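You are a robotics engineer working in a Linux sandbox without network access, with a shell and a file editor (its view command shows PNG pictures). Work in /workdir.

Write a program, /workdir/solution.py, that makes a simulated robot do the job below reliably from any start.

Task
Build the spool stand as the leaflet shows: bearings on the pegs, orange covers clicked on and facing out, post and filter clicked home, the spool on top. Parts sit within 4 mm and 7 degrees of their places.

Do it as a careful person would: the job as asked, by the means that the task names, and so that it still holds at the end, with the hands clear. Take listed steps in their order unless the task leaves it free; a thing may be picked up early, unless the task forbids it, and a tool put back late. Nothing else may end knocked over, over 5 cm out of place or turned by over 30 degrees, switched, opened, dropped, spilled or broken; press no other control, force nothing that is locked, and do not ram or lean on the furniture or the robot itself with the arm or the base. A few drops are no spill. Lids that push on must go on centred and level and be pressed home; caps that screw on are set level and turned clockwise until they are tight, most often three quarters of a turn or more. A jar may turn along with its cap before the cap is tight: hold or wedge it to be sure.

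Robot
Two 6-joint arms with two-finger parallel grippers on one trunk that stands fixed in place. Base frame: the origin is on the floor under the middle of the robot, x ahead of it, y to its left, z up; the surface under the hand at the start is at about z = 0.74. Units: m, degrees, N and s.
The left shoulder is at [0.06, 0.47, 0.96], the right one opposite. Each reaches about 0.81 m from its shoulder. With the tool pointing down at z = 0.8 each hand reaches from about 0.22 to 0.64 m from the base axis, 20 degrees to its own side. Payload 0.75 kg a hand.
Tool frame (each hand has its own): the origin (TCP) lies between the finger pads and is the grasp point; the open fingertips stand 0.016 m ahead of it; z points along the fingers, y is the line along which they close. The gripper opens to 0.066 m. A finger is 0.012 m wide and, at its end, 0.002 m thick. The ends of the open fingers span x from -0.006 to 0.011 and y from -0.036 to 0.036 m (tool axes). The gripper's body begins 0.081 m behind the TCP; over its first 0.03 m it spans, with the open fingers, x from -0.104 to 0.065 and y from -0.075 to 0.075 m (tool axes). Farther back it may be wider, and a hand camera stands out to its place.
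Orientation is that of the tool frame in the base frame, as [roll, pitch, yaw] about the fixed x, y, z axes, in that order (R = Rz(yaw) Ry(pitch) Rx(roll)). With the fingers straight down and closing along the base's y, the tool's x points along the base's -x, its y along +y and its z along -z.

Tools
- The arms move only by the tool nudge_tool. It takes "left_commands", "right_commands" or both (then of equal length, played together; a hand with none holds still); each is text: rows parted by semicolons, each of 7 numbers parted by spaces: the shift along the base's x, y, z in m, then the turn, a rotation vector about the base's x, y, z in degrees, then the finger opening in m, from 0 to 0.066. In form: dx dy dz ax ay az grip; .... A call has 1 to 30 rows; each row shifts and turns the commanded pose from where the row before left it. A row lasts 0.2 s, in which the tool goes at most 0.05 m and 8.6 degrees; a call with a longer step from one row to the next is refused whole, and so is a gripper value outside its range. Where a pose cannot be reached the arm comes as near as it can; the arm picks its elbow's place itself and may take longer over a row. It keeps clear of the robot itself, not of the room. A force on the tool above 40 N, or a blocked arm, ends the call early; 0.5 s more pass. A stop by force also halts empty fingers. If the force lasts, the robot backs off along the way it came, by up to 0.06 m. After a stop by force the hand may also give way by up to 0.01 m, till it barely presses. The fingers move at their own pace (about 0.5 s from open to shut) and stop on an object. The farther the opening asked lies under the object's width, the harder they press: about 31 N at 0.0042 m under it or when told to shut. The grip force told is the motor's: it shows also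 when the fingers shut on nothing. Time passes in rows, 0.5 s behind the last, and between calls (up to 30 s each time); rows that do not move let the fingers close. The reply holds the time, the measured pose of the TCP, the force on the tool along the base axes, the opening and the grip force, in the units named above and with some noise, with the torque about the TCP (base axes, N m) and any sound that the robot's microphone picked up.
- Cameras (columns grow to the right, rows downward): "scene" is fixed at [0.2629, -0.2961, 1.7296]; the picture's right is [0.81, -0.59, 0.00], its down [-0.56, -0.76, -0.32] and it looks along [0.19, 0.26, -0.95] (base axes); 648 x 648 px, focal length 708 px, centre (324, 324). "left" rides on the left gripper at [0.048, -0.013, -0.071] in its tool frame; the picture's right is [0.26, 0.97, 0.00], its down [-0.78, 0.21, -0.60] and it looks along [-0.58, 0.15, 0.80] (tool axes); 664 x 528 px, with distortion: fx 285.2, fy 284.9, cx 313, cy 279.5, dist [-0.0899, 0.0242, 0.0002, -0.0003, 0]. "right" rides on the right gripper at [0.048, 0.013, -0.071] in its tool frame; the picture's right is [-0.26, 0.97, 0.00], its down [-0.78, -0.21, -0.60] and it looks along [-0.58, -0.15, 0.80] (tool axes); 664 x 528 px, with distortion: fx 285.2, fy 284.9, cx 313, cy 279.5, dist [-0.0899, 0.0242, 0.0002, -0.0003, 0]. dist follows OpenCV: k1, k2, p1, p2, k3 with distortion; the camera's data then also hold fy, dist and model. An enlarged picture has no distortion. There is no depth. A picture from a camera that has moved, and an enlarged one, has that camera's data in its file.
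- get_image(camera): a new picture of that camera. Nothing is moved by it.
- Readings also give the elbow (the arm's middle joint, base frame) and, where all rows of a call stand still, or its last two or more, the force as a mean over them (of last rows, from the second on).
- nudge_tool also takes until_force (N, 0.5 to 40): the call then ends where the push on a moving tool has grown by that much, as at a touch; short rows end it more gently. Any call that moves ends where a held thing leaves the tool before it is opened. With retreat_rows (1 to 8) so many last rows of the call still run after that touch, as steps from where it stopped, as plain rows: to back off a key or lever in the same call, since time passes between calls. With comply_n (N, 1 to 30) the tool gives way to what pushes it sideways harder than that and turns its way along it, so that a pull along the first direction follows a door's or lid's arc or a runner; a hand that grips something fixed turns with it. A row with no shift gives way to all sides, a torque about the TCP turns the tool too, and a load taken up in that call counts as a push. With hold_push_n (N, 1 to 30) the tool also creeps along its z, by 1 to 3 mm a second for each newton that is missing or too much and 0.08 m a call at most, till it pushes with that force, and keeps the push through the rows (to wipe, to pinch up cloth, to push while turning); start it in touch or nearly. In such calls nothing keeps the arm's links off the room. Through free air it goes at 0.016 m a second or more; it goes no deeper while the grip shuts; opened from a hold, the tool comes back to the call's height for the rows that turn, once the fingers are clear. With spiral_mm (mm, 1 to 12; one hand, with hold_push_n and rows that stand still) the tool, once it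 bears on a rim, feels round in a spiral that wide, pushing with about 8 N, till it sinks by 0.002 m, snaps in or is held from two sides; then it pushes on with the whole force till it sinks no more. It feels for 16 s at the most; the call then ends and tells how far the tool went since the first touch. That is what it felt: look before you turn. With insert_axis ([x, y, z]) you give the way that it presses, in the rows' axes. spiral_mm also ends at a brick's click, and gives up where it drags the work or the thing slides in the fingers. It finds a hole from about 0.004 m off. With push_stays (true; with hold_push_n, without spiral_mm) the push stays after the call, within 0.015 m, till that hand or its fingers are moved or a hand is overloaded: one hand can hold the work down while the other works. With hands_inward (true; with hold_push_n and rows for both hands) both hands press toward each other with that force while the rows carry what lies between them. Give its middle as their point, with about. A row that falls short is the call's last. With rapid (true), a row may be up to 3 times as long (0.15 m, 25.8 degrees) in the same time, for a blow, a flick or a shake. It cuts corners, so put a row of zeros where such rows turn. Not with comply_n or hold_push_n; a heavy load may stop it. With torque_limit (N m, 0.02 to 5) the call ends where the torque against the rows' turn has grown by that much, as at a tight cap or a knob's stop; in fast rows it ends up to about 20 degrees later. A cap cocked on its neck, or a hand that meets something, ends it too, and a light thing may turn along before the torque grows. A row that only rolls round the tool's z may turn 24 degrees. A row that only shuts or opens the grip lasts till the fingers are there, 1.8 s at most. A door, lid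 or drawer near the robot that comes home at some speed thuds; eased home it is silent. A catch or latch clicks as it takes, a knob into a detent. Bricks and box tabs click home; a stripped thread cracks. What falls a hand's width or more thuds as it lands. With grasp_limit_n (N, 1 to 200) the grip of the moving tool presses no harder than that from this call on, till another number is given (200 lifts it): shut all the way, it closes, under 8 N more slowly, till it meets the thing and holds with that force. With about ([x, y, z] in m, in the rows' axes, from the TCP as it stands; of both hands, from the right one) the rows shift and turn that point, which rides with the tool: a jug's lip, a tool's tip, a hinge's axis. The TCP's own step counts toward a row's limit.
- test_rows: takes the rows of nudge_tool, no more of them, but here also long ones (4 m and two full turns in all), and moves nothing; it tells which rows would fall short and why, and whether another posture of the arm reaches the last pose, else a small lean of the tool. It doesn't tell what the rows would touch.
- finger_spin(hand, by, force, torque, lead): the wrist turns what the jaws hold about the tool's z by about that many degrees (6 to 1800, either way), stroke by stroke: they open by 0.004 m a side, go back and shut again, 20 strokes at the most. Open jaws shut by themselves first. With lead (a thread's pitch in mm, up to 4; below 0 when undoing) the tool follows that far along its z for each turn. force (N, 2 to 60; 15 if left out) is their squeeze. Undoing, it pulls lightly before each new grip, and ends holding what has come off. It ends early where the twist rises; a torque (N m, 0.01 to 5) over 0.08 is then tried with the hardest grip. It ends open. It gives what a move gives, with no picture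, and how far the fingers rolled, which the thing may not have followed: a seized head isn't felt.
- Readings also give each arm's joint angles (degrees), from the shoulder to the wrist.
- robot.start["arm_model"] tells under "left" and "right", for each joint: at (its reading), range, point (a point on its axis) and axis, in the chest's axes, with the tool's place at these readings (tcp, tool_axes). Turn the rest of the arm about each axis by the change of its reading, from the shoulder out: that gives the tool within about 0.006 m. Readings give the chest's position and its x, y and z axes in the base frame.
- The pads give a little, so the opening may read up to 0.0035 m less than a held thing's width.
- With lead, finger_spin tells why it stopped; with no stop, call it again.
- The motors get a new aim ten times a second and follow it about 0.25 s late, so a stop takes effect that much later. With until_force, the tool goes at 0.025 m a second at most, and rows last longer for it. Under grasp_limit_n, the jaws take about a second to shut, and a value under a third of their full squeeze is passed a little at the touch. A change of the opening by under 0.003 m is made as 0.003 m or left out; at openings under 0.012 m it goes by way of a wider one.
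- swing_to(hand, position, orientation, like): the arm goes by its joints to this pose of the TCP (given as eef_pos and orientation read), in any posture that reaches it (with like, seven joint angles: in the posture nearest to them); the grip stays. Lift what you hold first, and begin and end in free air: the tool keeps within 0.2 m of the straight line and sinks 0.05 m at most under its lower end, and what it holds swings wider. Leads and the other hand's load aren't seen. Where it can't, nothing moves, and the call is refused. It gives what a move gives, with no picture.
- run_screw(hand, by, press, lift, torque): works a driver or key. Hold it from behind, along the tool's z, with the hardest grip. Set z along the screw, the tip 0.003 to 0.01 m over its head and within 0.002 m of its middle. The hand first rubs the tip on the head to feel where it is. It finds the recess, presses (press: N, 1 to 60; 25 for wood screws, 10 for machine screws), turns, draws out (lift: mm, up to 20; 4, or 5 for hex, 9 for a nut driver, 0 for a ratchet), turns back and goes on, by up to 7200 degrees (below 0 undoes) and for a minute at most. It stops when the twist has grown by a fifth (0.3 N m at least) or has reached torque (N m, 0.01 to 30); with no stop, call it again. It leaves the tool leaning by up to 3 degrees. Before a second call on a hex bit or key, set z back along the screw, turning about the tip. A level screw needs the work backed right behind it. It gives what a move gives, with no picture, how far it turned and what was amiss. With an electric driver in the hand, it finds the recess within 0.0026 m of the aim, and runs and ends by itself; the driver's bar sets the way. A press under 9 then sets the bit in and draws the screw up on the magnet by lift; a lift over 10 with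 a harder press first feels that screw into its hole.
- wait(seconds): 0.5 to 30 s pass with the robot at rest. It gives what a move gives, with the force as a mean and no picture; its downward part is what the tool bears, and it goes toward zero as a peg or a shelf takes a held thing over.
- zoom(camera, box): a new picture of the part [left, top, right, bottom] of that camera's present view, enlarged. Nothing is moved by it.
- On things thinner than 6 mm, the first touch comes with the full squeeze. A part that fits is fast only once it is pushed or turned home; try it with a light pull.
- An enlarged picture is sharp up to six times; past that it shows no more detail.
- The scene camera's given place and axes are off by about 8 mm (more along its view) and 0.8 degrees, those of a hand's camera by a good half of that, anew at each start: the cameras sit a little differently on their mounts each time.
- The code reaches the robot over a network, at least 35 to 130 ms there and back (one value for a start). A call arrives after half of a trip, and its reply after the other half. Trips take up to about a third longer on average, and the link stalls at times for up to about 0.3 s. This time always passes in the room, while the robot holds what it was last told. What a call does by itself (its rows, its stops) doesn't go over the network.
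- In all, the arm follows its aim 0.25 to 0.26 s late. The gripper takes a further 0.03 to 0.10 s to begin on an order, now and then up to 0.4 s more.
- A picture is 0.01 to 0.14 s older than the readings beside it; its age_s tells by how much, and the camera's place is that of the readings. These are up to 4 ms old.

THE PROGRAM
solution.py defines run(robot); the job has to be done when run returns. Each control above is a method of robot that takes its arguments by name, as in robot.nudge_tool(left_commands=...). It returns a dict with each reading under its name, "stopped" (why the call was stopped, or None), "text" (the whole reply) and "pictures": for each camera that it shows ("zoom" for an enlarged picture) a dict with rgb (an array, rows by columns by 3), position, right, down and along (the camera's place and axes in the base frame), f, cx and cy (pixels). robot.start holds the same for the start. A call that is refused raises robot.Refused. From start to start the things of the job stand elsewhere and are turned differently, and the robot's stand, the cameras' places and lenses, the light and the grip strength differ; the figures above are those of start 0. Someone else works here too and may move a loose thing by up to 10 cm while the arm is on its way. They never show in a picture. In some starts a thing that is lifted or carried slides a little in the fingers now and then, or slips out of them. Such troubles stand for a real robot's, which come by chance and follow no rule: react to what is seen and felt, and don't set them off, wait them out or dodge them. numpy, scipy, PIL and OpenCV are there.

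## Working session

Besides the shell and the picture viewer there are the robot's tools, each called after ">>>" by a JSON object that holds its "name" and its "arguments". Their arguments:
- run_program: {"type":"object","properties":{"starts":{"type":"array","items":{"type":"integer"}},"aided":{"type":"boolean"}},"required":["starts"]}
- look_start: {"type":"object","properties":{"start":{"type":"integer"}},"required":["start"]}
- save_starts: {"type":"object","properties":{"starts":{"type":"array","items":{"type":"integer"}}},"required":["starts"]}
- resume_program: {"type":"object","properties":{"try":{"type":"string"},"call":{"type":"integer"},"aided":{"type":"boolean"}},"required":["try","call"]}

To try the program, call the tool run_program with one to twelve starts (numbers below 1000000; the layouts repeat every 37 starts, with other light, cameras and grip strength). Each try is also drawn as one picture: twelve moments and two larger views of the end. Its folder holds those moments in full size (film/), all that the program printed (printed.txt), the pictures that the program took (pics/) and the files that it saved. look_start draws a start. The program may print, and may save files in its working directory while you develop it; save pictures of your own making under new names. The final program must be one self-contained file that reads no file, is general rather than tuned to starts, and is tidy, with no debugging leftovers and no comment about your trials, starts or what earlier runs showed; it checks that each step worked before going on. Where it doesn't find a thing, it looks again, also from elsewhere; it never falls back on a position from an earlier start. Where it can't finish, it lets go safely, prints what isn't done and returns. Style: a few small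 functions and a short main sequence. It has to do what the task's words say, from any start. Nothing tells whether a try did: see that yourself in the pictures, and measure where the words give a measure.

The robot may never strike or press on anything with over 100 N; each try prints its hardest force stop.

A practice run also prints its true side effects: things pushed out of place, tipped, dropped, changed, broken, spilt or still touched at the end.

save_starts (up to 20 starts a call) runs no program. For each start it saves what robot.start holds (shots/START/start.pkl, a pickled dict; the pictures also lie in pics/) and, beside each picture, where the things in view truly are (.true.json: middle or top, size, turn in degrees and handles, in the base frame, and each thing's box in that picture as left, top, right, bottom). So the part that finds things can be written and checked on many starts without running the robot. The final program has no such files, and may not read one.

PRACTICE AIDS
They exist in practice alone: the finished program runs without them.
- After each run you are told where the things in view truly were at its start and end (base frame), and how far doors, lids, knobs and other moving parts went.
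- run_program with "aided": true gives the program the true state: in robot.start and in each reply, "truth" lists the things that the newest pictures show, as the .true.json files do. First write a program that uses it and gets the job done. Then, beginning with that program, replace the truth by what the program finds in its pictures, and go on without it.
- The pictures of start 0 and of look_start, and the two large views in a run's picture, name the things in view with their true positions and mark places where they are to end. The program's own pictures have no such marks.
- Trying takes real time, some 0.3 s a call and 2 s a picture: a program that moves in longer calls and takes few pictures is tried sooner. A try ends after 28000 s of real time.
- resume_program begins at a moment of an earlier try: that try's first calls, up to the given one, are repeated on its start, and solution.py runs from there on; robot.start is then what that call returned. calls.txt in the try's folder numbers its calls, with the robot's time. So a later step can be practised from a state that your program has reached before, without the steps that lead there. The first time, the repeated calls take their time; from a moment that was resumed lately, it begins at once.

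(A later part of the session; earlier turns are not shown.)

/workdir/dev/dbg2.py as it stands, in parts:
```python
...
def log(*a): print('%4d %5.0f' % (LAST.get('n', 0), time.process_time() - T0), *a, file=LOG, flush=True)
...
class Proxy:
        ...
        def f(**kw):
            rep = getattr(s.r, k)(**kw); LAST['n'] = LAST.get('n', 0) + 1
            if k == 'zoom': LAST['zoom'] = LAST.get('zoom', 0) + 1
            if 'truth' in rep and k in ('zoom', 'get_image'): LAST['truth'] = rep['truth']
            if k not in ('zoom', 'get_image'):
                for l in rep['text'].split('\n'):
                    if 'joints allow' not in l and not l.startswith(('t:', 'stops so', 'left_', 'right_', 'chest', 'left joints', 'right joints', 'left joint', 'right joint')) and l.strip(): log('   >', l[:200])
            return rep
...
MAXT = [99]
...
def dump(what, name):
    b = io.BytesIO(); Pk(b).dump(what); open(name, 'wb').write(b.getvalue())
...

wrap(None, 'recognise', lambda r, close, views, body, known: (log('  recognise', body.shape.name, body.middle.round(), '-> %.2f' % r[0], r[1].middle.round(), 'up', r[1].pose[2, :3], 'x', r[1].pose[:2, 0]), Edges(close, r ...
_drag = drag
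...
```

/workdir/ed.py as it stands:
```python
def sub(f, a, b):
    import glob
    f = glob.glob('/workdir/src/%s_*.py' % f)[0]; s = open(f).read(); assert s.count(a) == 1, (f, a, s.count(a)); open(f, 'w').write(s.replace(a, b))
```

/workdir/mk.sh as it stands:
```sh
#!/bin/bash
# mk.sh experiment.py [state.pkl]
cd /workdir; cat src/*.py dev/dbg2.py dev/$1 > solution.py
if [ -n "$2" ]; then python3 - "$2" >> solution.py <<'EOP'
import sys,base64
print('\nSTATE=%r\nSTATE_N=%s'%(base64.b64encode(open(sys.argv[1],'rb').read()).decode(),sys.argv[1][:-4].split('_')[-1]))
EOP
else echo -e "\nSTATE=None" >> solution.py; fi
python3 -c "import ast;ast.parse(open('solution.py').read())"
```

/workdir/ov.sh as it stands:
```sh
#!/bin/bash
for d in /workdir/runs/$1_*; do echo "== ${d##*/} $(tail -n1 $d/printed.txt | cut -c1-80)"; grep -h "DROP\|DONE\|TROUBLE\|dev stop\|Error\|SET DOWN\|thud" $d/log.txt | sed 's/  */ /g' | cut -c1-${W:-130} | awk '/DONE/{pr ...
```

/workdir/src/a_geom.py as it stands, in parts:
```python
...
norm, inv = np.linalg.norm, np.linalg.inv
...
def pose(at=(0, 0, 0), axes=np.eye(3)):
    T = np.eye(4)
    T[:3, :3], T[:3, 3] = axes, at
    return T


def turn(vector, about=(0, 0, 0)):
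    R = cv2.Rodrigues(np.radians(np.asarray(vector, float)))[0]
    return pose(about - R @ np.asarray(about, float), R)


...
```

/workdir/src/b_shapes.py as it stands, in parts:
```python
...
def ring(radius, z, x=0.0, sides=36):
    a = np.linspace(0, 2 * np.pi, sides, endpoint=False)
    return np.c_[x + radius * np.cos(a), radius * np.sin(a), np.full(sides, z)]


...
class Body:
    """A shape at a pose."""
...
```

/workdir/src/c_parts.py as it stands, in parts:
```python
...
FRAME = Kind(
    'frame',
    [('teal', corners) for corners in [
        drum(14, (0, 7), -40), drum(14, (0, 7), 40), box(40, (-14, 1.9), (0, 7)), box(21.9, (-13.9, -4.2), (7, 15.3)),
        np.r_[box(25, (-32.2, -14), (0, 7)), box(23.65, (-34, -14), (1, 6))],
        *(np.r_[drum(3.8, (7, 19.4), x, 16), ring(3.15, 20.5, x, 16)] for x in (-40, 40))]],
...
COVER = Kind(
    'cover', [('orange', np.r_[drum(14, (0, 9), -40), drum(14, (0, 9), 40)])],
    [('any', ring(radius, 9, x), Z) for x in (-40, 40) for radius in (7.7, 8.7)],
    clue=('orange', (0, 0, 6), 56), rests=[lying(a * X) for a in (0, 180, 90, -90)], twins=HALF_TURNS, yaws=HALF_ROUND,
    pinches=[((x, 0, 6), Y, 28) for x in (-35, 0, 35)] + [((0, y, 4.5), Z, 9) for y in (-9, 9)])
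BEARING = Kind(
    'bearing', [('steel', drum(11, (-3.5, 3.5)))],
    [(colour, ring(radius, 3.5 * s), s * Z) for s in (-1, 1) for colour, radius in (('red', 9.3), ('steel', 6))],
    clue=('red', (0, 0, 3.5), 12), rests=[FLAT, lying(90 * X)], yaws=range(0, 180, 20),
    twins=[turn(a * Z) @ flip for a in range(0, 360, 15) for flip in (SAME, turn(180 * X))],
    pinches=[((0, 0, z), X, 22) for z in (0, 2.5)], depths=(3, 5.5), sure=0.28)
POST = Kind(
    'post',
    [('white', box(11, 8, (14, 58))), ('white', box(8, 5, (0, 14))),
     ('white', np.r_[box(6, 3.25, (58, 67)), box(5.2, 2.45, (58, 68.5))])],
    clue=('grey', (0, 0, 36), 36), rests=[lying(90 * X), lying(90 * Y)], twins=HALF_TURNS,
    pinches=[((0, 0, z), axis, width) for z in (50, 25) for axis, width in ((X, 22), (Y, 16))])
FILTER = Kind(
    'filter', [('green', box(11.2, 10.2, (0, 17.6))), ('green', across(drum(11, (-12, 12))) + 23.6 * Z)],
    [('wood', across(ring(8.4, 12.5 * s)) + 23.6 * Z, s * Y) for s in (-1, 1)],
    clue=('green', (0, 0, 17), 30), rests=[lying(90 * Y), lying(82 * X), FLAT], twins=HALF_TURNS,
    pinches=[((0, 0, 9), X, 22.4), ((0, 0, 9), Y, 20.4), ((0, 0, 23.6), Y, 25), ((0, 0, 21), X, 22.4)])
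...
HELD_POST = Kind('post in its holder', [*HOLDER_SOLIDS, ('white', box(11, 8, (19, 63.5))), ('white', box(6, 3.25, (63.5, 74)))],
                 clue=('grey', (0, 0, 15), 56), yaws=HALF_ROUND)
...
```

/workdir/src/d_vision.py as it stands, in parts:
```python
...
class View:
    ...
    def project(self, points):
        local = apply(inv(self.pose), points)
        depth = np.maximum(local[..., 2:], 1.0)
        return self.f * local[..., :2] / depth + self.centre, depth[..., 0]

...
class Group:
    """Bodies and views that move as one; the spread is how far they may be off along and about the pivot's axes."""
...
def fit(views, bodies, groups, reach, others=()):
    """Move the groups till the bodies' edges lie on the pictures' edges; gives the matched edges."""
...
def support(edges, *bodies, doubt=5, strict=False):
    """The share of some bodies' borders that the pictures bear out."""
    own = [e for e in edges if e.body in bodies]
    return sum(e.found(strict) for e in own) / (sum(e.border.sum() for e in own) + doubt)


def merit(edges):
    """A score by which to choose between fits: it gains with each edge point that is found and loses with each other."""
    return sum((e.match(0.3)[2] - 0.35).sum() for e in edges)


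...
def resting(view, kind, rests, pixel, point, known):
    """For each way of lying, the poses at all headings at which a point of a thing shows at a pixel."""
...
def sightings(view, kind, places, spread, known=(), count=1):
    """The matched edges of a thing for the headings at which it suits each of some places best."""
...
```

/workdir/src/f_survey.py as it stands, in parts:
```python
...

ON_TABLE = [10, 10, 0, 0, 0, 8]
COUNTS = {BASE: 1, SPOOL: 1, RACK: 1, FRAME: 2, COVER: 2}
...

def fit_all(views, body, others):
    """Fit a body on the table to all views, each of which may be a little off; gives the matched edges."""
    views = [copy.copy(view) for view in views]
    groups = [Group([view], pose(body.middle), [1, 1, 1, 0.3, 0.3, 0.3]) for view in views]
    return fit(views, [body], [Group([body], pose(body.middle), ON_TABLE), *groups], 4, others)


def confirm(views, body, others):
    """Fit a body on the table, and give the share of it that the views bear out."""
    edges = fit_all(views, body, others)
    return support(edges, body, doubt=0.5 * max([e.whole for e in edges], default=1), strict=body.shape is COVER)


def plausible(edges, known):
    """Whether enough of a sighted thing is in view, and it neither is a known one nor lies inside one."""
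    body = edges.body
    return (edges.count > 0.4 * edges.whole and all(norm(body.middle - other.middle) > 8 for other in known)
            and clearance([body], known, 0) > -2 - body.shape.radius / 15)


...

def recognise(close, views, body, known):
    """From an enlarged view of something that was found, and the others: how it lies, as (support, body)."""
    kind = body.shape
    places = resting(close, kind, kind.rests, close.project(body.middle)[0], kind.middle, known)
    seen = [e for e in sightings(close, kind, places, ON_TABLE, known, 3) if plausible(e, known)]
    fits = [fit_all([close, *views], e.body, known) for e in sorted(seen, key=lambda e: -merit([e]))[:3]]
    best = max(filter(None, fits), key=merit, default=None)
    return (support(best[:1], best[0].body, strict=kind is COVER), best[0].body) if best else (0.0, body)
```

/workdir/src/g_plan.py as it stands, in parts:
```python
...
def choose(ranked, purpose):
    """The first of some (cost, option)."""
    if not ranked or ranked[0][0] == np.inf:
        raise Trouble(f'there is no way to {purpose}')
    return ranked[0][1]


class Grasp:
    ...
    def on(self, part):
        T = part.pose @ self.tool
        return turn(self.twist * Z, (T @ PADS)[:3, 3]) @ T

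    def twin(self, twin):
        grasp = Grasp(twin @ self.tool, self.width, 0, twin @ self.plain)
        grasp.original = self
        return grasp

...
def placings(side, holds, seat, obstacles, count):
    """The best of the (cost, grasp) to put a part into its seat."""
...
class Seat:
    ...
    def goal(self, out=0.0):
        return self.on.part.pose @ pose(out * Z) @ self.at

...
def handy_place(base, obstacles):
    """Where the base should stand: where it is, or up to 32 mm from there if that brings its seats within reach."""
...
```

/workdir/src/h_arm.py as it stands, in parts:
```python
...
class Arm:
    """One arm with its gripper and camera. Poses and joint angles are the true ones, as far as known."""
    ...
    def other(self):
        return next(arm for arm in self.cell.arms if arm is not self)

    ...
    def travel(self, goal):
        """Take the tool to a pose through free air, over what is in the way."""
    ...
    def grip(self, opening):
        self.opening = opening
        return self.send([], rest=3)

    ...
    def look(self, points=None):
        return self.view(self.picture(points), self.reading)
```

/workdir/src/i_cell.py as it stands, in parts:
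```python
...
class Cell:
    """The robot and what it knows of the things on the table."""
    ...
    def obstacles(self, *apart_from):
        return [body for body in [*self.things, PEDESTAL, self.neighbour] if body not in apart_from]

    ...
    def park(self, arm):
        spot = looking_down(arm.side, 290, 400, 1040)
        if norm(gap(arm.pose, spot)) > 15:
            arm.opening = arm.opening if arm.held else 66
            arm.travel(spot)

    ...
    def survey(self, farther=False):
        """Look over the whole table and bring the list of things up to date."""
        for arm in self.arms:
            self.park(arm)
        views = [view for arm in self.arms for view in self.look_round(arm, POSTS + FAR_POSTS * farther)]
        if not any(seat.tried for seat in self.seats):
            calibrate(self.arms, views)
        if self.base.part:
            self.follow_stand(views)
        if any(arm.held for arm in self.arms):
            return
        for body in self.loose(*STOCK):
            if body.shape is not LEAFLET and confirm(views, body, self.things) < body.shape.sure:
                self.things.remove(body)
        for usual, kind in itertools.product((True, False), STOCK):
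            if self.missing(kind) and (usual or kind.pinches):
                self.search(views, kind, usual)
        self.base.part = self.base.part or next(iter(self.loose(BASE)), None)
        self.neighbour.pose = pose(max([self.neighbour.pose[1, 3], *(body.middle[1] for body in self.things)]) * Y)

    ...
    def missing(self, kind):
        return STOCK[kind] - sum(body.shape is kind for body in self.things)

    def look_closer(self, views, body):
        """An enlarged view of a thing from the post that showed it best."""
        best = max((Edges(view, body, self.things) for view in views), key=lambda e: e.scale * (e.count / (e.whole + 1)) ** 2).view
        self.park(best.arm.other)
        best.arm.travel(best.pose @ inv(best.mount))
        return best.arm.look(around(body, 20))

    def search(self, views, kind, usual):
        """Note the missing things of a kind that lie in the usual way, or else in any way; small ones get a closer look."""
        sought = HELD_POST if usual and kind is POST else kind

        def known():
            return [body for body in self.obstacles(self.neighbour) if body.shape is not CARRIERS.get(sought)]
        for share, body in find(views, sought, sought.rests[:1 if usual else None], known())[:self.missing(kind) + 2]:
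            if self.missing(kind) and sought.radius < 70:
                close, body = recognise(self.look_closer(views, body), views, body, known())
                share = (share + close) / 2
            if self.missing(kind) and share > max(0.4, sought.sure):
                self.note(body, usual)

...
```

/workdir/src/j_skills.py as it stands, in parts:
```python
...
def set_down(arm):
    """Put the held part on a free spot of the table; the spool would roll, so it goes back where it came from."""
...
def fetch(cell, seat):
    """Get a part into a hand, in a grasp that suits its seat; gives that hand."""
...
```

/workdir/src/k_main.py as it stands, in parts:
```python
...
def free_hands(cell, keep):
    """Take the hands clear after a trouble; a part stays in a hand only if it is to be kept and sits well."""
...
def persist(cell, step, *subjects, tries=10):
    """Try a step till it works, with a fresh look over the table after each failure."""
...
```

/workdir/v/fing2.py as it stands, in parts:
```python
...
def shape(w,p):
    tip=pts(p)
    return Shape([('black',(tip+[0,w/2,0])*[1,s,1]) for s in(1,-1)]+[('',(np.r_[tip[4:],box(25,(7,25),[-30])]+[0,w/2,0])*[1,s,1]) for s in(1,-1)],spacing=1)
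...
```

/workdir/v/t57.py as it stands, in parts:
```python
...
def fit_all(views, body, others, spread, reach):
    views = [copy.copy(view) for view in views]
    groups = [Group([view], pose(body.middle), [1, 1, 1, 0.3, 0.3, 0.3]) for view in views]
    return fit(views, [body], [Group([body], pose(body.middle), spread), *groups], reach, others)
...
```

```bash
cd /workdir && cat > _e.py <<'EOF'
from ed import sub
sub('f', 'ON_TABLE = [10, 10, 0, 0, 0, 8]', 'ON_TABLE, LEANING = [10, 10, 0, 0, 0, 8], [10, 10, 10, 15, 15, 15]')
sub('f', '''def fit_all(views, body, others):
    """Fit a body on the table to all views, each of which may be a little off; gives the matched edges."""
    views = [copy.copy(view) for view in views]
    groups = [Group([view], pose(body.middle), [1, 1, 1, 0.3, 0.3, 0.3]) for view in views]
    return fit(views, [body], [Group([body], pose(body.middle), ON_TABLE), *groups], 4, others)


def confirm(views, body, others):
    """Fit a body on the table, and give the share of it that the views bear out."""
    edges = fit_all(views, body, others)
    return support(edges, body, doubt=0.5 * max([e.whole for e in edges], default=1), strict=body.shape is COVER)
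''', '''def fit_all(views, body, others, spread=ON_TABLE, reach=4):
    """Fit a body to all views, each of which may be a little off; gives the matched edges."""
    views = [copy.copy(view) for view in views]
    groups = [Group([view], pose(body.middle), [1, 1, 1, 0.3, 0.3, 0.3]) for view in views]
    return fit(views, [body], [Group([body], pose(body.middle), spread), *groups], reach, others)


def evidence(edges, body, doubt=0.5):
    """The share of a body that is borne out; a cover has to show its ends too, for a strip of wood may pass for the rest."""
    return support(edges, body, doubt=doubt * max([e.whole for e in edges], default=1), strict=body.shape is COVER)


def confirm(views, body, others):
    return evidence(fit_all(views, body, others), body)
''')
sub('f', '''def recognise(close, views, body, known):
    """From an enlarged view of something that was found, and the others: how it lies, as (support, body)."""
    kind = body.shape
    places = resting(close, kind, kind.rests, close.project(body.middle)[0], kind.middle, known)
    seen = [e for e in sightings(close, kind, places, ON_TABLE, known, 3) if plausible(e, known)]
    fits = [fit_all([close, *views], e.body, known) for e in sorted(seen, key=lambda e: -merit([e]))[:3]]
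    best = max(filter(None, fits), key=merit, default=None)
    return (support(best[:1], best[0].body, strict=kind is COVER), best[0].body) if best else (0.0, body)
''', '''def recognise(close, views, body, known, fallen):
    """From an enlarged view of something that was found, and the others: how it lies or leans, as (evidence, body)."""
    kind = body.shape

    def best(bodies, *freedom):
        edges = max((fit_all([close, *views], guess, known, *freedom) for guess in bodies), key=merit, default=None)
        found = edges[0].body if edges else body
        return (evidence(edges[:1], found, 0.02) + evidence(edges[1:], found)) / 2 if edges else 0.0, found
    places = resting(close, kind, kind.rests, close.project(body.middle)[0], kind.middle, known)
    seen = sorted(sightings(close, kind, places, ON_TABLE, known, 3), key=lambda e: -merit([e]))
    tilted = [Body(kind, turn(tilt, e.body.middle) @ e.body.pose) for e in seen[:3 * fallen] for tilt in [0 * X, *ring(20, 0, sides=4)]]
    lies, leans = best([e.body for e in seen if plausible(e, known)][:3]), best(tilted, LEANING, 8)
    return leans if leans[0] > lies[0] + 0.1 else lies
''')
sub('i', '''            if self.missing(kind) and (usual or kind.pinches):''', '''            if self.missing(kind) and (usual or len(kind.rests) > 1):''')
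sub('i', '''        """Note the missing things of a kind that lie in the usual way, or else in any way; small ones get a closer look."""
        sought = HELD_POST if usual and kind is POST else kind
''', '''        """Note the missing things of a kind that clearly lie in the usual way, or else those that lie in any way."""
        sought = HELD_POST if usual and kind is POST else kind
        least = max(0.4, sought.sure + 0.2 * (usual and kind in (FRAME, COVER, FILTER, BEARING)))
''')
sub('i', '''            if self.missing(kind) and sought.radius < 70:
                close, body = recognise(self.look_closer(views, body), views, body, known())
                share = (share + close) / 2
            if self.missing(kind) and share > max(0.4, sought.sure):''', '''            if self.missing(kind) and (sought.radius < 70 or not usual):
                share, body = recognise(self.look_closer(views, body), views, body, known(), not usual)
            if self.missing(kind) and share > least:''')
EOF
python3 _e.py; grep -h "recognise" runs/04[89]_*/log.txt runs/051_*/log.txt | awk '$1<60' | sed 's/.*recognise \([a-z]*\).*-> \([0-9.]*\).*/\1 \2/' | sort | awk '{a[$1]=a[$1]" "$2} END{for(k in a) print k, substr(a[k],1,120)}'; grep -h "find \(bear\|filt\|fram\|cover\)" runs/04[89]_*/log.txt runs/051_*/log.txt | awk '$1<60' | sed 's/\[[^]]*\]//g; s/.*find //' | sort | awk '{n=($1=="bearing")?4:($1=="filter")?1:2; a[$1]=a[$1]" "$(2+n)} END{for(k in a) print k, a[k]}'
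```

```text
frame  0.82 0.83 0.83 0.83 0.85 0.85 0.86 0.86 0.88 0.89 0.89 0.89 0.90 0.90 0.90 0.90 0.91 0.91 0.91 0.91 0.91 0.91 0.92 0.92
bearing  0.59 0.63 0.69 0.71 0.73 0.75 0.75 0.78 0.78 0.80 0.82 0.83 0.83 0.83 0.84 0.84 0.85 0.85 0.85 0.85 0.85 0.85 0.85 0.85
filter  0.65 0.68 0.73 0.73 0.73 0.76 0.77 0.78 0.78 0.79 0.80 0.83 0.83 0.83 0.85 0.86 0.86 0.87 0.87 0.88 0.92
post  0.72 0.75 0.77 0.77 0.77 0.78 0.78 0.79 0.79 0.79 0.79 0.83 0.83 0.84 0.84 0.84 0.87 0.88 0.89 0.90 0.92
cover  0.67 0.93 0.94 0.94 0.95 0.95 0.95 0.96 0.96 0.96 0.96 0.96 0.96 0.97 0.97 0.97 0.97 0.97 0.97 0.97 0.97 0.97 0.97 0.97
frame  0.69 0.73 0.69 0.73 0.74 0.74 0.76 0.70 0.70 0.75 0.70 0.71 0.72 0.75 0.72 0.75 0.75 0.77 0.78 0.80 0.77
bearing  0.35 0.36 0.36 0.37 0.39 0.32 0.38 0.39 0.35 0.40 0.40 0.40 0.34 0.36 0.39 0.39 0.40 0.40 0.45 0.39 0.33
filter  0.52 0.58 0.60 0.62 0.62 0.64 0.64 0.64 0.64 0.66 0.66 0.67 0.67 0.68 0.68 0.68 0.69 0.69 0.69 0.69 0.71
cover  0.67 0.72 0.73 0.71 0.75 0.73 0.75 0.76 0.77 0.78 0.76 0.77 0.77 0.77 0.74 0.79 0.80 0.76 0.78 0.81 0.71
```

```bash
cd /workdir && cat > dev/m16.py <<'EOF'
MAXT[0] = 70
DROP = {'n': -1, 'had': set()}; INITIAL = []; TRUE = {}; RNG = []
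_follow = Arm.follow
def follow(s, stops, learn=1.0):
    names = [f.name for f in traceback.extract_stack()]
    if s.held and not s.other.held and ('travel' in names or 'pick' in names) and 'free_hands' not in names and DROP['n'] > 0:
        DROP['n'] -= 1
        if DROP['n'] == 0 or names[-3] == 'carry':
            DROP['n'] = -1; DROP['had'].add(s.held.shape)
            path = [s.q, *stops]; u = RNG[0].uniform(.05, .999) * len(stops); k = int(u)
            _follow(s, [*stops[:k], path[k] + (u - k) * (path[k + 1] - path[k])], learn); log('DROP', s.held.shape.name, s.held.middle)
            with contextlib.suppress(Trouble): held, s.held = s.held, None; s.grip(min(66, s.width + 6)); s.grip(s.opening)
            s.held = held; s.grip(0)
    return _follow(s, stops, learn)
Arm.follow = follow
_loose = Cell.loose
def loose(cell, *kinds):
    r = _loose(cell, *kinds)
    return [b for b in r if b not in INITIAL] if sys._getframe(1).f_code.co_name == 'pick_one' and kinds[0] in DROP['had'] else r
Cell.loose = loose
@contextlib.contextmanager
def virtual(seat):
    before = seat.on.part; seat.on.part = before or Body(seat.on.kind, seat.on.goal())
    try: yield
    finally: seat.on.part = before
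_route = route
def route(h, c, seat, o):
    with virtual(seat): return _route(h, c, seat, o)
_picture = Arm.picture
def picture(s, points=None):
    r = _picture(s, points); TRUE.update({t['name']: t for t in LAST.get('truth', [])}); return r
Arm.picture = picture
_survey = Cell.survey
def survey(cell, farther=False):
    TRUE.clear(); _survey(cell, farther); pickle.dump(TRUE, open('truth_%d.pkl' % LAST['n'], 'wb'))
    for t in TRUE.values():
        if INITIAL and DROP['kind'].name in t['name'] and all(norm(b.middle - np.array(t['centre']) * 1e3) > 12 for b in INITIAL if b in cell.things): log('TRUE', t['name'], np.array(t['centre']) * 1e3, t.get('yaw'), t.get('tilt'))
    for b in cell.things:
        if INITIAL and b not in INITIAL and b.shape is DROP['kind']: log('SEEN', b.shape.name, b.middle, b.pose[2, :3].round(2).tolist())
Cell.survey = survey
def carry(cell, seat):
    arm = fetch(cell, seat); part = arm.held
    with virtual(seat):
        arm.grasp = choose(placings(arm.side, [(0, arm.grasp.twin(t)) for t in part.shape.twins], seat, cell.obstacles(part), 1), 'offer')
        part.pose = arm.pose @ inv(arm.grasp.tool); goal = pose(45 * Z) @ seat.goal(seat.depth + 8) @ arm.grasp.tool
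    cell.park(arm.other)
    if DROP['n'] < 0:
        log('RECOVERED', seat.kind.name); DROP['left'] -= 1
        if DROP['left'] == 0: return set_down(arm)
        DROP['n'] = 1
    arm.travel(goal)
def experiment(robot):
    cell = Cell(robot); RNG.append(np.random.default_rng(int(abs(robot.start['pictures']['left']['rgb'].sum()))))
    persist(cell, take_stock, tries=3); INITIAL.extend(cell.things)
    persist(cell, slide_base, handy_place(cell.base.part, cell.obstacles(cell.base.part)), tries=3)
    for k in [*RNG[0].permutation([0, 2, 4, 8, 9])[:4], 10]:
        seat = cell.seats[k]; DROP.update(n=RNG[0].choice([2, 3, 3]), left=1 if k == 10 else 2, kind=seat.kind)
        log('RESULT', seat.kind.name, persist(cell, carry, seat, tries=7))
        if k < 10:
            with contextlib.suppress(Trouble): free_hands(cell, False); cell.survey()
EOF
sed -i 's/"DROP\\|DONE/"DROP\\|RESULT\\|RECOVERED\\|TRUE\\|SEEN\\|DONE/' ov.sh; cat ov.sh; ./mk.sh m16.py; cp -r src old/src_i4; rm -rf runs/049_*/pics runs/050_*/pics
```

```text
#!/bin/bash
for d in /workdir/runs/$1_*; do echo "== ${d##*/} $(tail -n1 $d/printed.txt | cut -c1-80)"; grep -h "DROP\|RESULT\|RECOVERED\|TRUE\|SEEN\|DONE\|TROUBLE\|dev stop\|Error\|SET DOWN\|thud" $d/log.txt | sed 's/  */ /g' | cut -c1-${W:-130} | awk '/DONE/{printf "%s:%s ",$4,$1;d=1;next}{if(d)print ""; d=0; print}'; echo; done
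```

>>> {"name": "run_program", "arguments": {"starts": [149,151,153,155,157,159], "aided": true}}

```text
start 149: the program ran to its end; ended at 70 s after 26 calls; force stops 0; side effects: none; picture: runs/052_start149/film.png
truly, at the start (base frame, m): stand base middle [0.529, -0.16, 0.756], turned 177.0 degrees; roller frame middle [0.311, -0.109, 0.75], turned -16.0 degrees; ball bearing middle [0.48, 0.253, 0.755], turned -68.0 degrees; ball bearing middle [0.5, 0.204, 0.755], turned -68.0 degrees; roller frame middle [0.324, 0.319, 0.75], turned -98.0 degrees; ball bearing middle [0.52, 0.156, 0.755], turned -68.0 degrees; ball bearing middle [0.539, 0.108, 0.755], turned -68.0 degrees; small spool middle [0.435, -0.36, 0.817], turned 17.0 degrees; frame cover middle [0.497, -0.007, 0.744], turned 170.0 degrees; frame cover middle [0.353, 0.129, 0.744], turned 154.0 degrees; guide post middle [0.318, -0.261, 0.78], turned -97.0 degrees; dust filter middle [0.287, -0.35, 0.751], turned 174.0 degrees; bearing rack middle [0.51, 0.18, 0.748], turned -68.0 degrees; post holder middle [0.318, -0.261, 0.749], turned -97.0 degrees; red tape gun middle [0.414, 0.549, 0.769], turned 10.0 degrees; spool chock middle [0.435, -0.36, 0.75], turned -73.0 degrees
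truly, at the end (base frame, m): stand base middle [0.529, -0.16, 0.756], turned 177.0 degrees; roller frame middle [0.311, -0.109, 0.75], turned -16.0 degrees; ball bearing middle [0.48, 0.253, 0.755], turned -68.0 degrees; ball bearing middle [0.5, 0.204, 0.755], turned -68.0 degrees; roller frame middle [0.324, 0.319, 0.75], turned -98.0 degrees; ball bearing middle [0.52, 0.156, 0.755], turned -68.0 degrees; ball bearing middle [0.539, 0.108, 0.755], turned -68.0 degrees; small spool middle [0.435, -0.36, 0.817], turned 17.0 degrees; frame cover middle [0.497, -0.007, 0.744], turned 170.0 degrees; frame cover middle [0.353, 0.129, 0.744], turned 154.0 degrees; guide post middle [0.318, -0.261, 0.78], turned -97.0 degrees; dust filter middle [0.287, -0.35, 0.751], turned 174.0 degrees; post holder middle [0.318, -0.261, 0.749], turned -97.0 degrees; red tape gun middle [0.414, 0.549, 0.769], turned 10.0 degrees; spool chock middle [0.435, -0.36, 0.75], turned -73.0 degrees; bearing rack middle [0.51, 0.18, 0.748], turned -68.0 degrees
TypeError('<lambda>() takes 5 positional arguments but 6 were given')

start 151: the program ran to its end; ended at 69 s after 26 calls; force stops 0; side effects: none; picture: runs/052_start151/film.png
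truly, at the start (base frame, m): stand base middle [0.433, -0.296, 0.756], turned -88.0 degrees; roller frame middle [0.624, -0.304, 0.75], turned -106.0 degrees; ball bearing middle [0.455, -0.033, 0.755], turned -69.0 degrees; ball bearing middle [0.473, -0.081, 0.755], turned -69.0 degrees; roller frame middle [0.499, 0.084, 0.75], turned -102.0 degrees; ball bearing middle [0.492, -0.13, 0.755], turned -69.0 degrees; ball bearing middle [0.51, -0.178, 0.755], turned -69.0 degrees; small spool middle [0.492, -0.521, 0.817], turned 27.0 degrees; frame cover middle [0.636, -0.058, 0.744], turned -87.0 degrees; frame cover middle [0.382, 0.157, 0.744], turned 70.0 degrees; guide post middle [0.372, -0.45, 0.78], turned -99.0 degrees; dust filter middle [0.31, -0.522, 0.751], turned 108.0 degrees; post holder middle [0.372, -0.45, 0.749], turned -99.0 degrees; bearing rack middle [0.482, -0.106, 0.748], turned -69.0 degrees; spool chock middle [0.492, -0.521, 0.75], turned -63.0 degrees
truly, at the end (base frame, m): stand base middle [0.433, -0.296, 0.756], turned -88.0 degrees; roller frame middle [0.624, -0.304, 0.75], turned -106.0 degrees; ball bearing middle [0.455, -0.033, 0.755], turned -69.0 degrees; ball bearing middle [0.473, -0.081, 0.755], turned -69.0 degrees; roller frame middle [0.499, 0.084, 0.75], turned -102.0 degrees; ball bearing middle [0.492, -0.13, 0.755], turned -69.0 degrees; ball bearing middle [0.51, -0.178, 0.755], turned -69.0 degrees; small spool middle [0.492, -0.521, 0.817], turned 27.0 degrees; frame cover middle [0.636, -0.058, 0.744], turned -87.0 degrees; frame cover middle [0.382, 0.157, 0.744], turned 70.0 degrees; guide post middle [0.372, -0.45, 0.78], turned -99.0 degrees; dust filter middle [0.31, -0.522, 0.751], turned 108.0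 degrees; red tape gun middle [0.464, 0.399, 0.769], turned 10.0 degrees; post holder middle [0.372, -0.45, 0.749], turned -99.0 degrees; brown carton right bottom flap middle [0.338, 0.605, 0.744], turned to -0.0 degrees (shut 90.0, open 0.0); spool chock middle [0.492, -0.521, 0.75], turned -63.0 degrees
truly, parts that move: brown carton right bottom flap turns from 90 (shut) to 0 (open) degrees: -0 at the start, -0 to -0 on the way, -0 at the end; brown carton right wall turns from 90 (shut) to 0 (open) degrees: 2 at the start, 2 to 2 on the way, 2 at the end; brown carton back bottom flap turns from 90 (shut) to 0 (open) degrees: 0 at the start, 0 to 0 on the way, 0 at the end
TypeError('<lambda>() takes 5 positional arguments but 6 were given')

start 153: the program ran to its end; ended at 68 s after 26 calls; force stops 0; side effects: none; picture: runs/052_start153/film.png
truly, at the start (base frame, m): stand base middle [0.446, -0.138, 0.756], turned -82.0 degrees; roller frame middle [0.379, 0.032, 0.75], turned 50.0 degrees; ball bearing middle [0.525, 0.211, 0.755], turned -87.0 degrees; ball bearing middle [0.527, 0.159, 0.755], turned -87.0 degrees; roller frame middle [0.505, 0.332, 0.75], turned -69.0 degrees; ball bearing middle [0.53, 0.107, 0.755], turned -87.0 degrees; ball bearing middle [0.533, 0.055, 0.755], turned -87.0 degrees; small spool middle [0.46, -0.284, 0.817], turned -10.0 degrees; frame cover middle [0.285, -0.007, 0.744], turned 86.0 degrees; frame cover middle [0.304, 0.187, 0.744], turned -23.0 degrees; guide post middle [0.313, -0.287, 0.78], turned -87.0 degrees; dust filter middle [0.373, -0.431, 0.751], turned 101.0 degrees; post holder middle [0.313, -0.287, 0.749], turned -87.0 degrees; spool chock middle [0.46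, -0.284, 0.75], turned -100.0 degrees; bearing rack middle [0.529, 0.133, 0.748], turned -87.0 degrees
truly, at the end (base frame, m): stand base middle [0.446, -0.138, 0.756], turned -82.0 degrees; roller frame middle [0.379, 0.032, 0.75], turned 50.0 degrees; ball bearing middle [0.525, 0.211, 0.755], turned -87.0 degrees; ball bearing middle [0.527, 0.159, 0.755], turned -87.0 degrees; roller frame middle [0.505, 0.332, 0.75], turned -69.0 degrees; ball bearing middle [0.53, 0.107, 0.755], turned -87.0 degrees; ball bearing middle [0.533, 0.055, 0.755], turned -87.0 degrees; small spool middle [0.46, -0.284, 0.817], turned -10.0 degrees; frame cover middle [0.285, -0.007, 0.744], turned 86.0 degrees; frame cover middle [0.304, 0.187, 0.744], turned -23.0 degrees; guide post middle [0.313, -0.287, 0.78], turned -87.0 degrees; dust filter middle [0.373, -0.431, 0.751], turned 101.0 degrees; post holder middle [0.313, -0.287, 0.749], turned -87.0 degrees; spool chock middle [0.46, -0.284, 0.75], turned -100.0 degrees; red tape gun middle [0.414, 0.549, 0.769], turned 10.0 degrees; bearing rack middle [0.529, 0.133, 0.748], turned -87.0 degrees
TypeError('<lambda>() takes 5 positional arguments but 6 were given')

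start 155: the program ran to its end; ended at 70 s after 26 calls; force stops 0; side effects: none; picture: runs/052_start155/film.png
truly, at the start (base frame, m): stand base middle [0.349, -0.263, 0.756], turned 8.0 degrees; roller frame middle [0.392, -0.044, 0.75], turned -87.0 degrees; ball bearing middle [0.466, 0.035, 0.755], turned -85.0 degrees; ball bearing middle [0.471, -0.017, 0.755], turned -85.0 degrees; roller frame middle [0.406, 0.135, 0.75], turned -30.0 degrees; ball bearing middle [0.475, -0.069, 0.755], turned -85.0 degrees; ball bearing middle [0.48, -0.121, 0.755], turned -85.0 degrees; small spool middle [0.431, -0.471, 0.817], turned -6.0 degrees; frame cover middle [0.509, -0.277, 0.744], turned -104.0 degrees; frame cover middle [0.282, -0.059, 0.744], turned 120.0 degrees; guide post middle [0.3, -0.445, 0.78], turned -76.0 degrees; dust filter middle [0.55, -0.49, 0.751], turned -27.0 degrees; bearing rack middle [0.473, -0.043, 0.748], turned -85.0 degrees; post holder middle [0.3, -0.445, 0.749], turned -76.0 degrees; spool chock middle [0.431, -0.471, 0.75], turned -96.0 degrees
truly, at the end (base frame, m): stand base middle [0.349, -0.263, 0.756], turned 8.0 degrees; roller frame middle [0.392, -0.044, 0.75], turned -87.0 degrees; ball bearing middle [0.466, 0.035, 0.755], turned -85.0 degrees; ball bearing middle [0.471, -0.017, 0.755], turned -85.0 degrees; roller frame middle [0.406, 0.135, 0.75], turned -30.0 degrees; ball bearing middle [0.475, -0.069, 0.755], turned -85.0 degrees; ball bearing middle [0.48, -0.121, 0.755], turned -85.0 degrees; small spool middle [0.431, -0.471, 0.817], turned -6.0 degrees; frame cover middle [0.509, -0.277, 0.744], turned -104.0 degrees; frame cover middle [0.282, -0.059, 0.744],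 turned 120.0 degrees; guide post middle [0.3, -0.445, 0.78], turned -76.0 degrees; dust filter middle [0.55, -0.49, 0.751], turned -27.0 degrees; red tape gun middle [0.414, 0.399, 0.769], turned 10.0 degrees; post holder middle [0.3, -0.445, 0.749], turned -76.0 degrees; spool chock middle [0.431, -0.471, 0.75], turned -96.0 degrees; brown carton back wall middle [0.37, 0.635, 0.751], turned to 178.0 degrees (shut 90.0, open 0.0)
truly, parts that move: brown carton back wall turns from 90 (shut) to 0 (open) degrees: 178 at the start, 178 to 178 on the way, 178 at the end; brown carton right wall turns from 90 (shut) to 0 (open) degrees: 2 at the start, 2 to 2 on the way, 2 at the end; brown carton right bottom flap turns from 90 (shut) to 0 (open) degrees: -0 at the start, -0 to -0 on the way, -0 at the end; brown carton back top flap turns from 90 (shut) to 0 (open) degrees: 0 at the start, 0 to 0 on the way, 0 at the end
TypeError('<lambda>() takes 5 positional arguments but 6 were given')

start 157: the program ran to its end; ended at 70 s after 26 calls; force stops 0; side effects: none; picture: runs/052_start157/film.png
truly, at the start (base frame, m): stand base middle [0.473, -0.193, 0.756], turned -121.0 degrees; roller frame middle [0.655, 0.148, 0.75], turned 94.0 degrees; ball bearing middle [0.498, 0.134, 0.755], turned -89.0 degrees; ball bearing middle [0.498, 0.082, 0.755], turned -89.0 degrees; roller frame middle [0.384, 0.046, 0.75], turned 12.0 degrees; ball bearing middle [0.499, 0.03, 0.755], turned -89.0 degrees; ball bearing middle [0.5, -0.022, 0.755], turned -89.0 degrees; small spool middle [0.515, -0.355, 0.817], turned 1.0 degrees; frame cover middle [0.314, -0.087, 0.744], turned -80.0 degrees; frame cover middle [0.412, 0.277, 0.744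], turned 11.0 degrees; guide post middle [0.268, -0.203, 0.78], turned -83.0 degrees; dust filter middle [0.309, -0.44, 0.751], turned 102.0 degrees; post holder middle [0.268, -0.203, 0.749], turned -83.0 degrees; bearing rack middle [0.499, 0.056, 0.748], turned -89.0 degrees; spool chock middle [0.515, -0.355, 0.75], turned -90.0 degrees; red tape gun middle [0.414, 0.499, 0.769], turned 10.0 degrees
truly, at the end (base frame, m): stand base middle [0.473, -0.193, 0.756], turned -121.0 degrees; roller frame middle [0.655, 0.148, 0.75], turned 94.0 degrees; ball bearing middle [0.498, 0.134, 0.755], turned -89.0 degrees; ball bearing middle [0.498, 0.082, 0.755], turned -89.0 degrees; roller frame middle [0.384, 0.046, 0.75], turned 12.0 degrees; ball bearing middle [0.499, 0.03, 0.755], turned -89.0 degrees; ball bearing middle [0.5, -0.022, 0.755], turned -89.0 degrees; small spool middle [0.515, -0.355, 0.817], turned 1.0 degrees; frame cover middle [0.314, -0.087, 0.744], turned -80.0 degrees; frame cover middle [0.412, 0.277, 0.744], turned 11.0 degrees; guide post middle [0.268, -0.203, 0.78], turned -83.0 degrees; dust filter middle [0.309, -0.44, 0.751], turned 102.0 degrees; post holder middle [0.268, -0.203, 0.749], turned -83.0 degrees; bearing rack middle [0.499, 0.056, 0.748], turned -89.0 degrees; red tape gun middle [0.414, 0.499, 0.769], turned 10.0 degrees; spool chock middle [0.515, -0.355, 0.75], turned -90.0 degrees
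truly, parts that move: brown carton right bottom flap turns from 90 (shut) to 0 (open) degrees: -0 at the start, -0 to -0 on the way, -0 at the end
TypeError('<lambda>() takes 5 positional arguments but 6 were given')

start 159: the program ran to its end; ended at 69 s after 26 calls; force stops 0; side effects: none; picture: runs/052_start159/film.png
truly, at the start (base frame, m): stand base middle [0.383, -0.115, 0.756], turned 89.0 degrees; roller frame middle [0.536, 0.338, 0.75], turned 112.0 degrees; ball bearing middle [0.49, 0.225, 0.755], turned -90.0 degrees; ball bearing middle [0.49, 0.173, 0.755], turned -90.0 degrees; roller frame middle [0.552, 0.086, 0.75], turned 94.0 degrees; ball bearing middle [0.49, 0.121, 0.755], turned -90.0 degrees; ball bearing middle [0.49, 0.069, 0.755], turned -90.0 degrees; small spool middle [0.47, -0.326, 0.817], turned -1.0 degrees; frame cover middle [0.392, 0.089, 0.744], turned 51.0 degrees; frame cover middle [0.302, 0.197, 0.744], turned 150.0 degrees; guide post middle [0.301, -0.276, 0.78], turned -96.0 degrees; dust filter middle [0.399, -0.254, 0.751], turned -16.0 degrees; bearing rack middle [0.49, 0.147, 0.748], turned -90.0 degrees; post holder middle [0.301, -0.276, 0.749], turned -96.0 degrees; spool chock middle [0.47, -0.326, 0.75], turned -91.0 degrees; red tape gun middle [0.414, 0.549, 0.769], turned 10.0 degrees
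truly, at the end (base frame, m): stand base middle [0.383, -0.115, 0.756], turned 89.0 degrees; roller frame middle [0.536, 0.338, 0.75], turned 112.0 degrees; ball bearing middle [0.49, 0.225, 0.755], turned -90.0 degrees; ball bearing middle [0.49, 0.173, 0.755], turned -90.0 degrees; roller frame middle [0.552, 0.086, 0.75], turned 94.0 degrees; ball bearing middle [0.49, 0.121, 0.755], turned -90.0 degrees; ball bearing middle [0.49, 0.069, 0.755], turned -90.0 degrees; small spool middle [0.47, -0.326, 0.817], turned -1.0 degrees; frame cover middle [0.392, 0.089, 0.744], turned 51.0 degrees; frame cover middle [0.302, 0.197, 0.744], turned 150.0 degrees; guide post middle [0.301, -0.276, 0.78], turned -96.0 degrees; dust filter middle [0.399, -0.254, 0.751], turned -16.0 degrees; post holder middle [0.301, -0.276, 0.749], turned -96.0 degrees; spool chock middle [0.47, -0.326, 0.75], turned -91.0 degrees; red tape gun middle [0.414, 0.549, 0.769], turned 10.0 degrees; bearing rack middle [0.49, 0.147, 0.748], turned -90.0 degrees
TypeError('<lambda>() takes 5 positional arguments but 6 were given')
```

```bash
cd /workdir && sed -i "s/wrap(None, 'recognise', lambda r, close, views, body, known:/wrap(None, 'recognise', lambda r, close, views, body, known, *a:/" dev/dbg2.py && ./mk.sh m16.py; rm -rf runs/052_*
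```

```text
(no output)
```

>>> {"name": "run_program", "arguments": {"starts": [149,151], "aided": true}}

```text
start 149: the program ran to its end; ended at 2554 s after 1332 calls; force stops 0; side effects: none; picture: runs/053_start149/film.png
truly, at the start (base frame, m): stand base middle [0.529, -0.16, 0.756], turned 177.0 degrees; roller frame middle [0.311, -0.109, 0.75], turned -16.0 degrees; ball bearing middle [0.48, 0.253, 0.755], turned -68.0 degrees; ball bearing middle [0.5, 0.204, 0.755], turned -68.0 degrees; roller frame middle [0.324, 0.319, 0.75], turned -98.0 degrees; ball bearing middle [0.52, 0.156, 0.755], turned -68.0 degrees; ball bearing middle [0.539, 0.108, 0.755], turned -68.0 degrees; small spool middle [0.435, -0.36, 0.817], turned 17.0 degrees; frame cover middle [0.497, -0.007, 0.744], turned 170.0 degrees; frame cover middle [0.353, 0.129, 0.744], turned 154.0 degrees; guide post middle [0.318, -0.261, 0.78], turned -97.0 degrees; dust filter middle [0.287, -0.35, 0.751], turned 174.0 degrees; bearing rack middle [0.51, 0.18, 0.748], turned -68.0 degrees; post holder middle [0.318, -0.261, 0.749], turned -97.0 degrees; red tape gun middle [0.414, 0.549, 0.769], turned 10.0 degrees; spool chock middle [0.435, -0.36, 0.75], turned -73.0 degrees
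truly, at the end (base frame, m): stand base middle [0.529, -0.16, 0.756], turned 177.0 degrees; roller frame middle [0.311, -0.109, 0.75], turned -16.0 degrees; ball bearing middle [0.366, -0.059, 0.751], turned 0.0 degrees; ball bearing middle [0.5, 0.204, 0.755], turned -68.0 degrees; roller frame middle [0.324, 0.319, 0.75], turned -98.0 degrees; ball bearing middle [0.52, 0.156, 0.755], turned -68.0 degrees; ball bearing middle [0.539, 0.108, 0.755], turned -68.0 degrees; small spool middle [0.43, -0.361, 0.817], turned -171.0 degrees; frame cover middle [0.497, -0.007, 0.744], turned 170.0 degrees; frame cover middle [0.336, -0.003, 0.754], turned 180.0 degrees; guide post middle [0.585, -0.04, 0.757], turned 96.0 degrees; dust filter middle [0.326, -0.35, 0.752], turned -109.0 degrees; spool chock middle [0.43, -0.359, 0.75], turned -81.0 degrees; post holder middle [0.318, -0.261, 0.749], turned -97.0 degrees; red tape gun middle [0.414, 0.549, 0.769], turned 10.0 degrees; leaflet middle [0.731, -0.12, 0.873], turned -91.0 degrees
truly, parts that move: brown carton right top flap turns from 90 (shut) to 0 (open) degrees: -0 at the start, -0 to -0 on the way, -0 at the end; brown carton right wall turns from 90 (shut) to 0 (open) degrees: 2 at the start, 2 to 2 on the way, 2 at the end; brown carton right bottom flap turns from 90 (shut) to 0 (open) degrees: -0 at the start, -0 to -0 on the way, -0 at the end
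Trying again: the cover has slipped in the left hand.
Trying again: the cover has slipped in the right hand.
Trying again: the bearing has slipped in the left hand.
Trying again: the bearing has to be taken in another way.
Trying again: the bearing has slipped in the right hand.
Trying again: the post has slipped in the right hand.
Trying again: the post has slipped in the right hand.
Trying again: the post is not where it was.
Trying again: the post is not where it was.
Trying again: the post is not where it was.
Trying again: the post is not where it was.
Trying again: the post is not where it was.
Trying again: the filter has slipped in the right hand.
Trying again: the filter had to be dragged within reach first.
Trying again: the filter has slipped in the right hand.
Trying again: the filter is not where it was.
Trying again: the filter is not where it was.
Trying again: the filter is not where it was.
Trying again: the right arm fell short: out of reach.
Trying again: the spool has slipped in the right hand.

start 151: the program ran to its end; ended at 2812 s after 1397 calls; force stops 0; side effects: none; picture: runs/053_start151/film.png
truly, at the start (base frame, m): stand base middle [0.433, -0.296, 0.756], turned -88.0 degrees; roller frame middle [0.624, -0.304, 0.75], turned -106.0 degrees; ball bearing middle [0.455, -0.033, 0.755], turned -69.0 degrees; ball bearing middle [0.473, -0.081, 0.755], turned -69.0 degrees; roller frame middle [0.499, 0.084, 0.75], turned -102.0 degrees; ball bearing middle [0.492, -0.13, 0.755], turned -69.0 degrees; ball bearing middle [0.51, -0.178, 0.755], turned -69.0 degrees; small spool middle [0.492, -0.521, 0.817], turned 27.0 degrees; frame cover middle [0.636, -0.058, 0.744], turned -87.0 degrees; frame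 cover middle [0.382, 0.157, 0.744], turned 70.0 degrees; guide post middle [0.372, -0.45, 0.78], turned -99.0 degrees; dust filter middle [0.31, -0.522, 0.751], turned 108.0 degrees; post holder middle [0.372, -0.45, 0.749], turned -99.0 degrees; bearing rack middle [0.482, -0.106, 0.748], turned -69.0 degrees; spool chock middle [0.492, -0.521, 0.75], turned -63.0 degrees
truly, at the end (base frame, m): stand base middle [0.433, -0.296, 0.756], turned -88.0 degrees; roller frame middle [0.624, -0.304, 0.75], turned -106.0 degrees; ball bearing middle [0.454, -0.033, 0.755], turned -69.0 degrees; ball bearing middle [0.473, -0.081, 0.755], turned -69.0 degrees; roller frame middle [0.383, -0.146, 0.764], turned 0.0 degrees; ball bearing middle [0.491, -0.13, 0.755], turned -69.0 degrees; ball bearing middle [0.345, -0.059, 0.751], turned 135.0 degrees; small spool middle [0.501, -0.441, 0.81], turned -160.0 degrees; frame cover middle [0.636, -0.058, 0.744], turned -87.0 degrees; frame cover middle [0.382, 0.157, 0.744], turned 70.0 degrees; guide post middle [0.384, -0.394, 0.748], turned 122.0 degrees; spool chock middle [0.492, -0.521, 0.75], turned -63.0 degrees; post holder middle [0.373, -0.451, 0.749], turned -98.0 degrees; red tape gun middle [0.464, 0.399, 0.769], turned 10.0 degrees; brown carton right bottom flap middle [0.338, 0.605, 0.744], turned to -0.0 degrees (shut 90.0, open 0.0); brown carton back bottom flap middle [0.334, 0.635, 0.751], turned to 0.0 degrees (shut 90.0, open 0.0)
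truly, parts that move: brown carton right bottom flap turns from 90 (shut) to 0 (open) degrees: -0 at the start, -0 to -0 on the way, -0 at the end; brown carton right wall turns from 90 (shut) to 0 (open) degrees: 2 at the start, 2 to 2 on the way, 2 at the end; brown carton back bottom flap turns from 90 (shut) to 0 (open) degrees: 0 at the start, 0 to 0 on the way, 0 at the end; brown carton right top flap turns from 90 (shut) to 0 (open) degrees: -0 at the start, -0 to -0 on the way, -0 at the end; brown carton back wall turns from 90 (shut) to 0 (open) degrees: 178 at the start, 178 to 178 on the way, 178 at the end
Trying again: the post has slipped in the right hand.
Trying again: the post is not where it was.
Trying again: the post is not where it was.
Trying again: the post is not where it was.
Trying again: the post is not where it was.
Trying again: the post is not where it was.
Trying again: a post is not in sight.
Trying again: the filter has slipped in the right hand.
Trying again: the filter has slipped in the right hand.
Trying again: a filter is not in sight.
Trying again: a filter is not in sight.
Trying again: a filter is not in sight.
Trying again: a filter is not in sight.
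Trying again: a filter is not in sight.
Trying again: the bearing has slipped in the right hand.
Trying again: the bearing has slipped in the right hand.
Trying again: the frame has slipped in the left hand.
Trying again: the frame has slipped in the right hand.
Trying again: the spool has slipped in the right hand.
```

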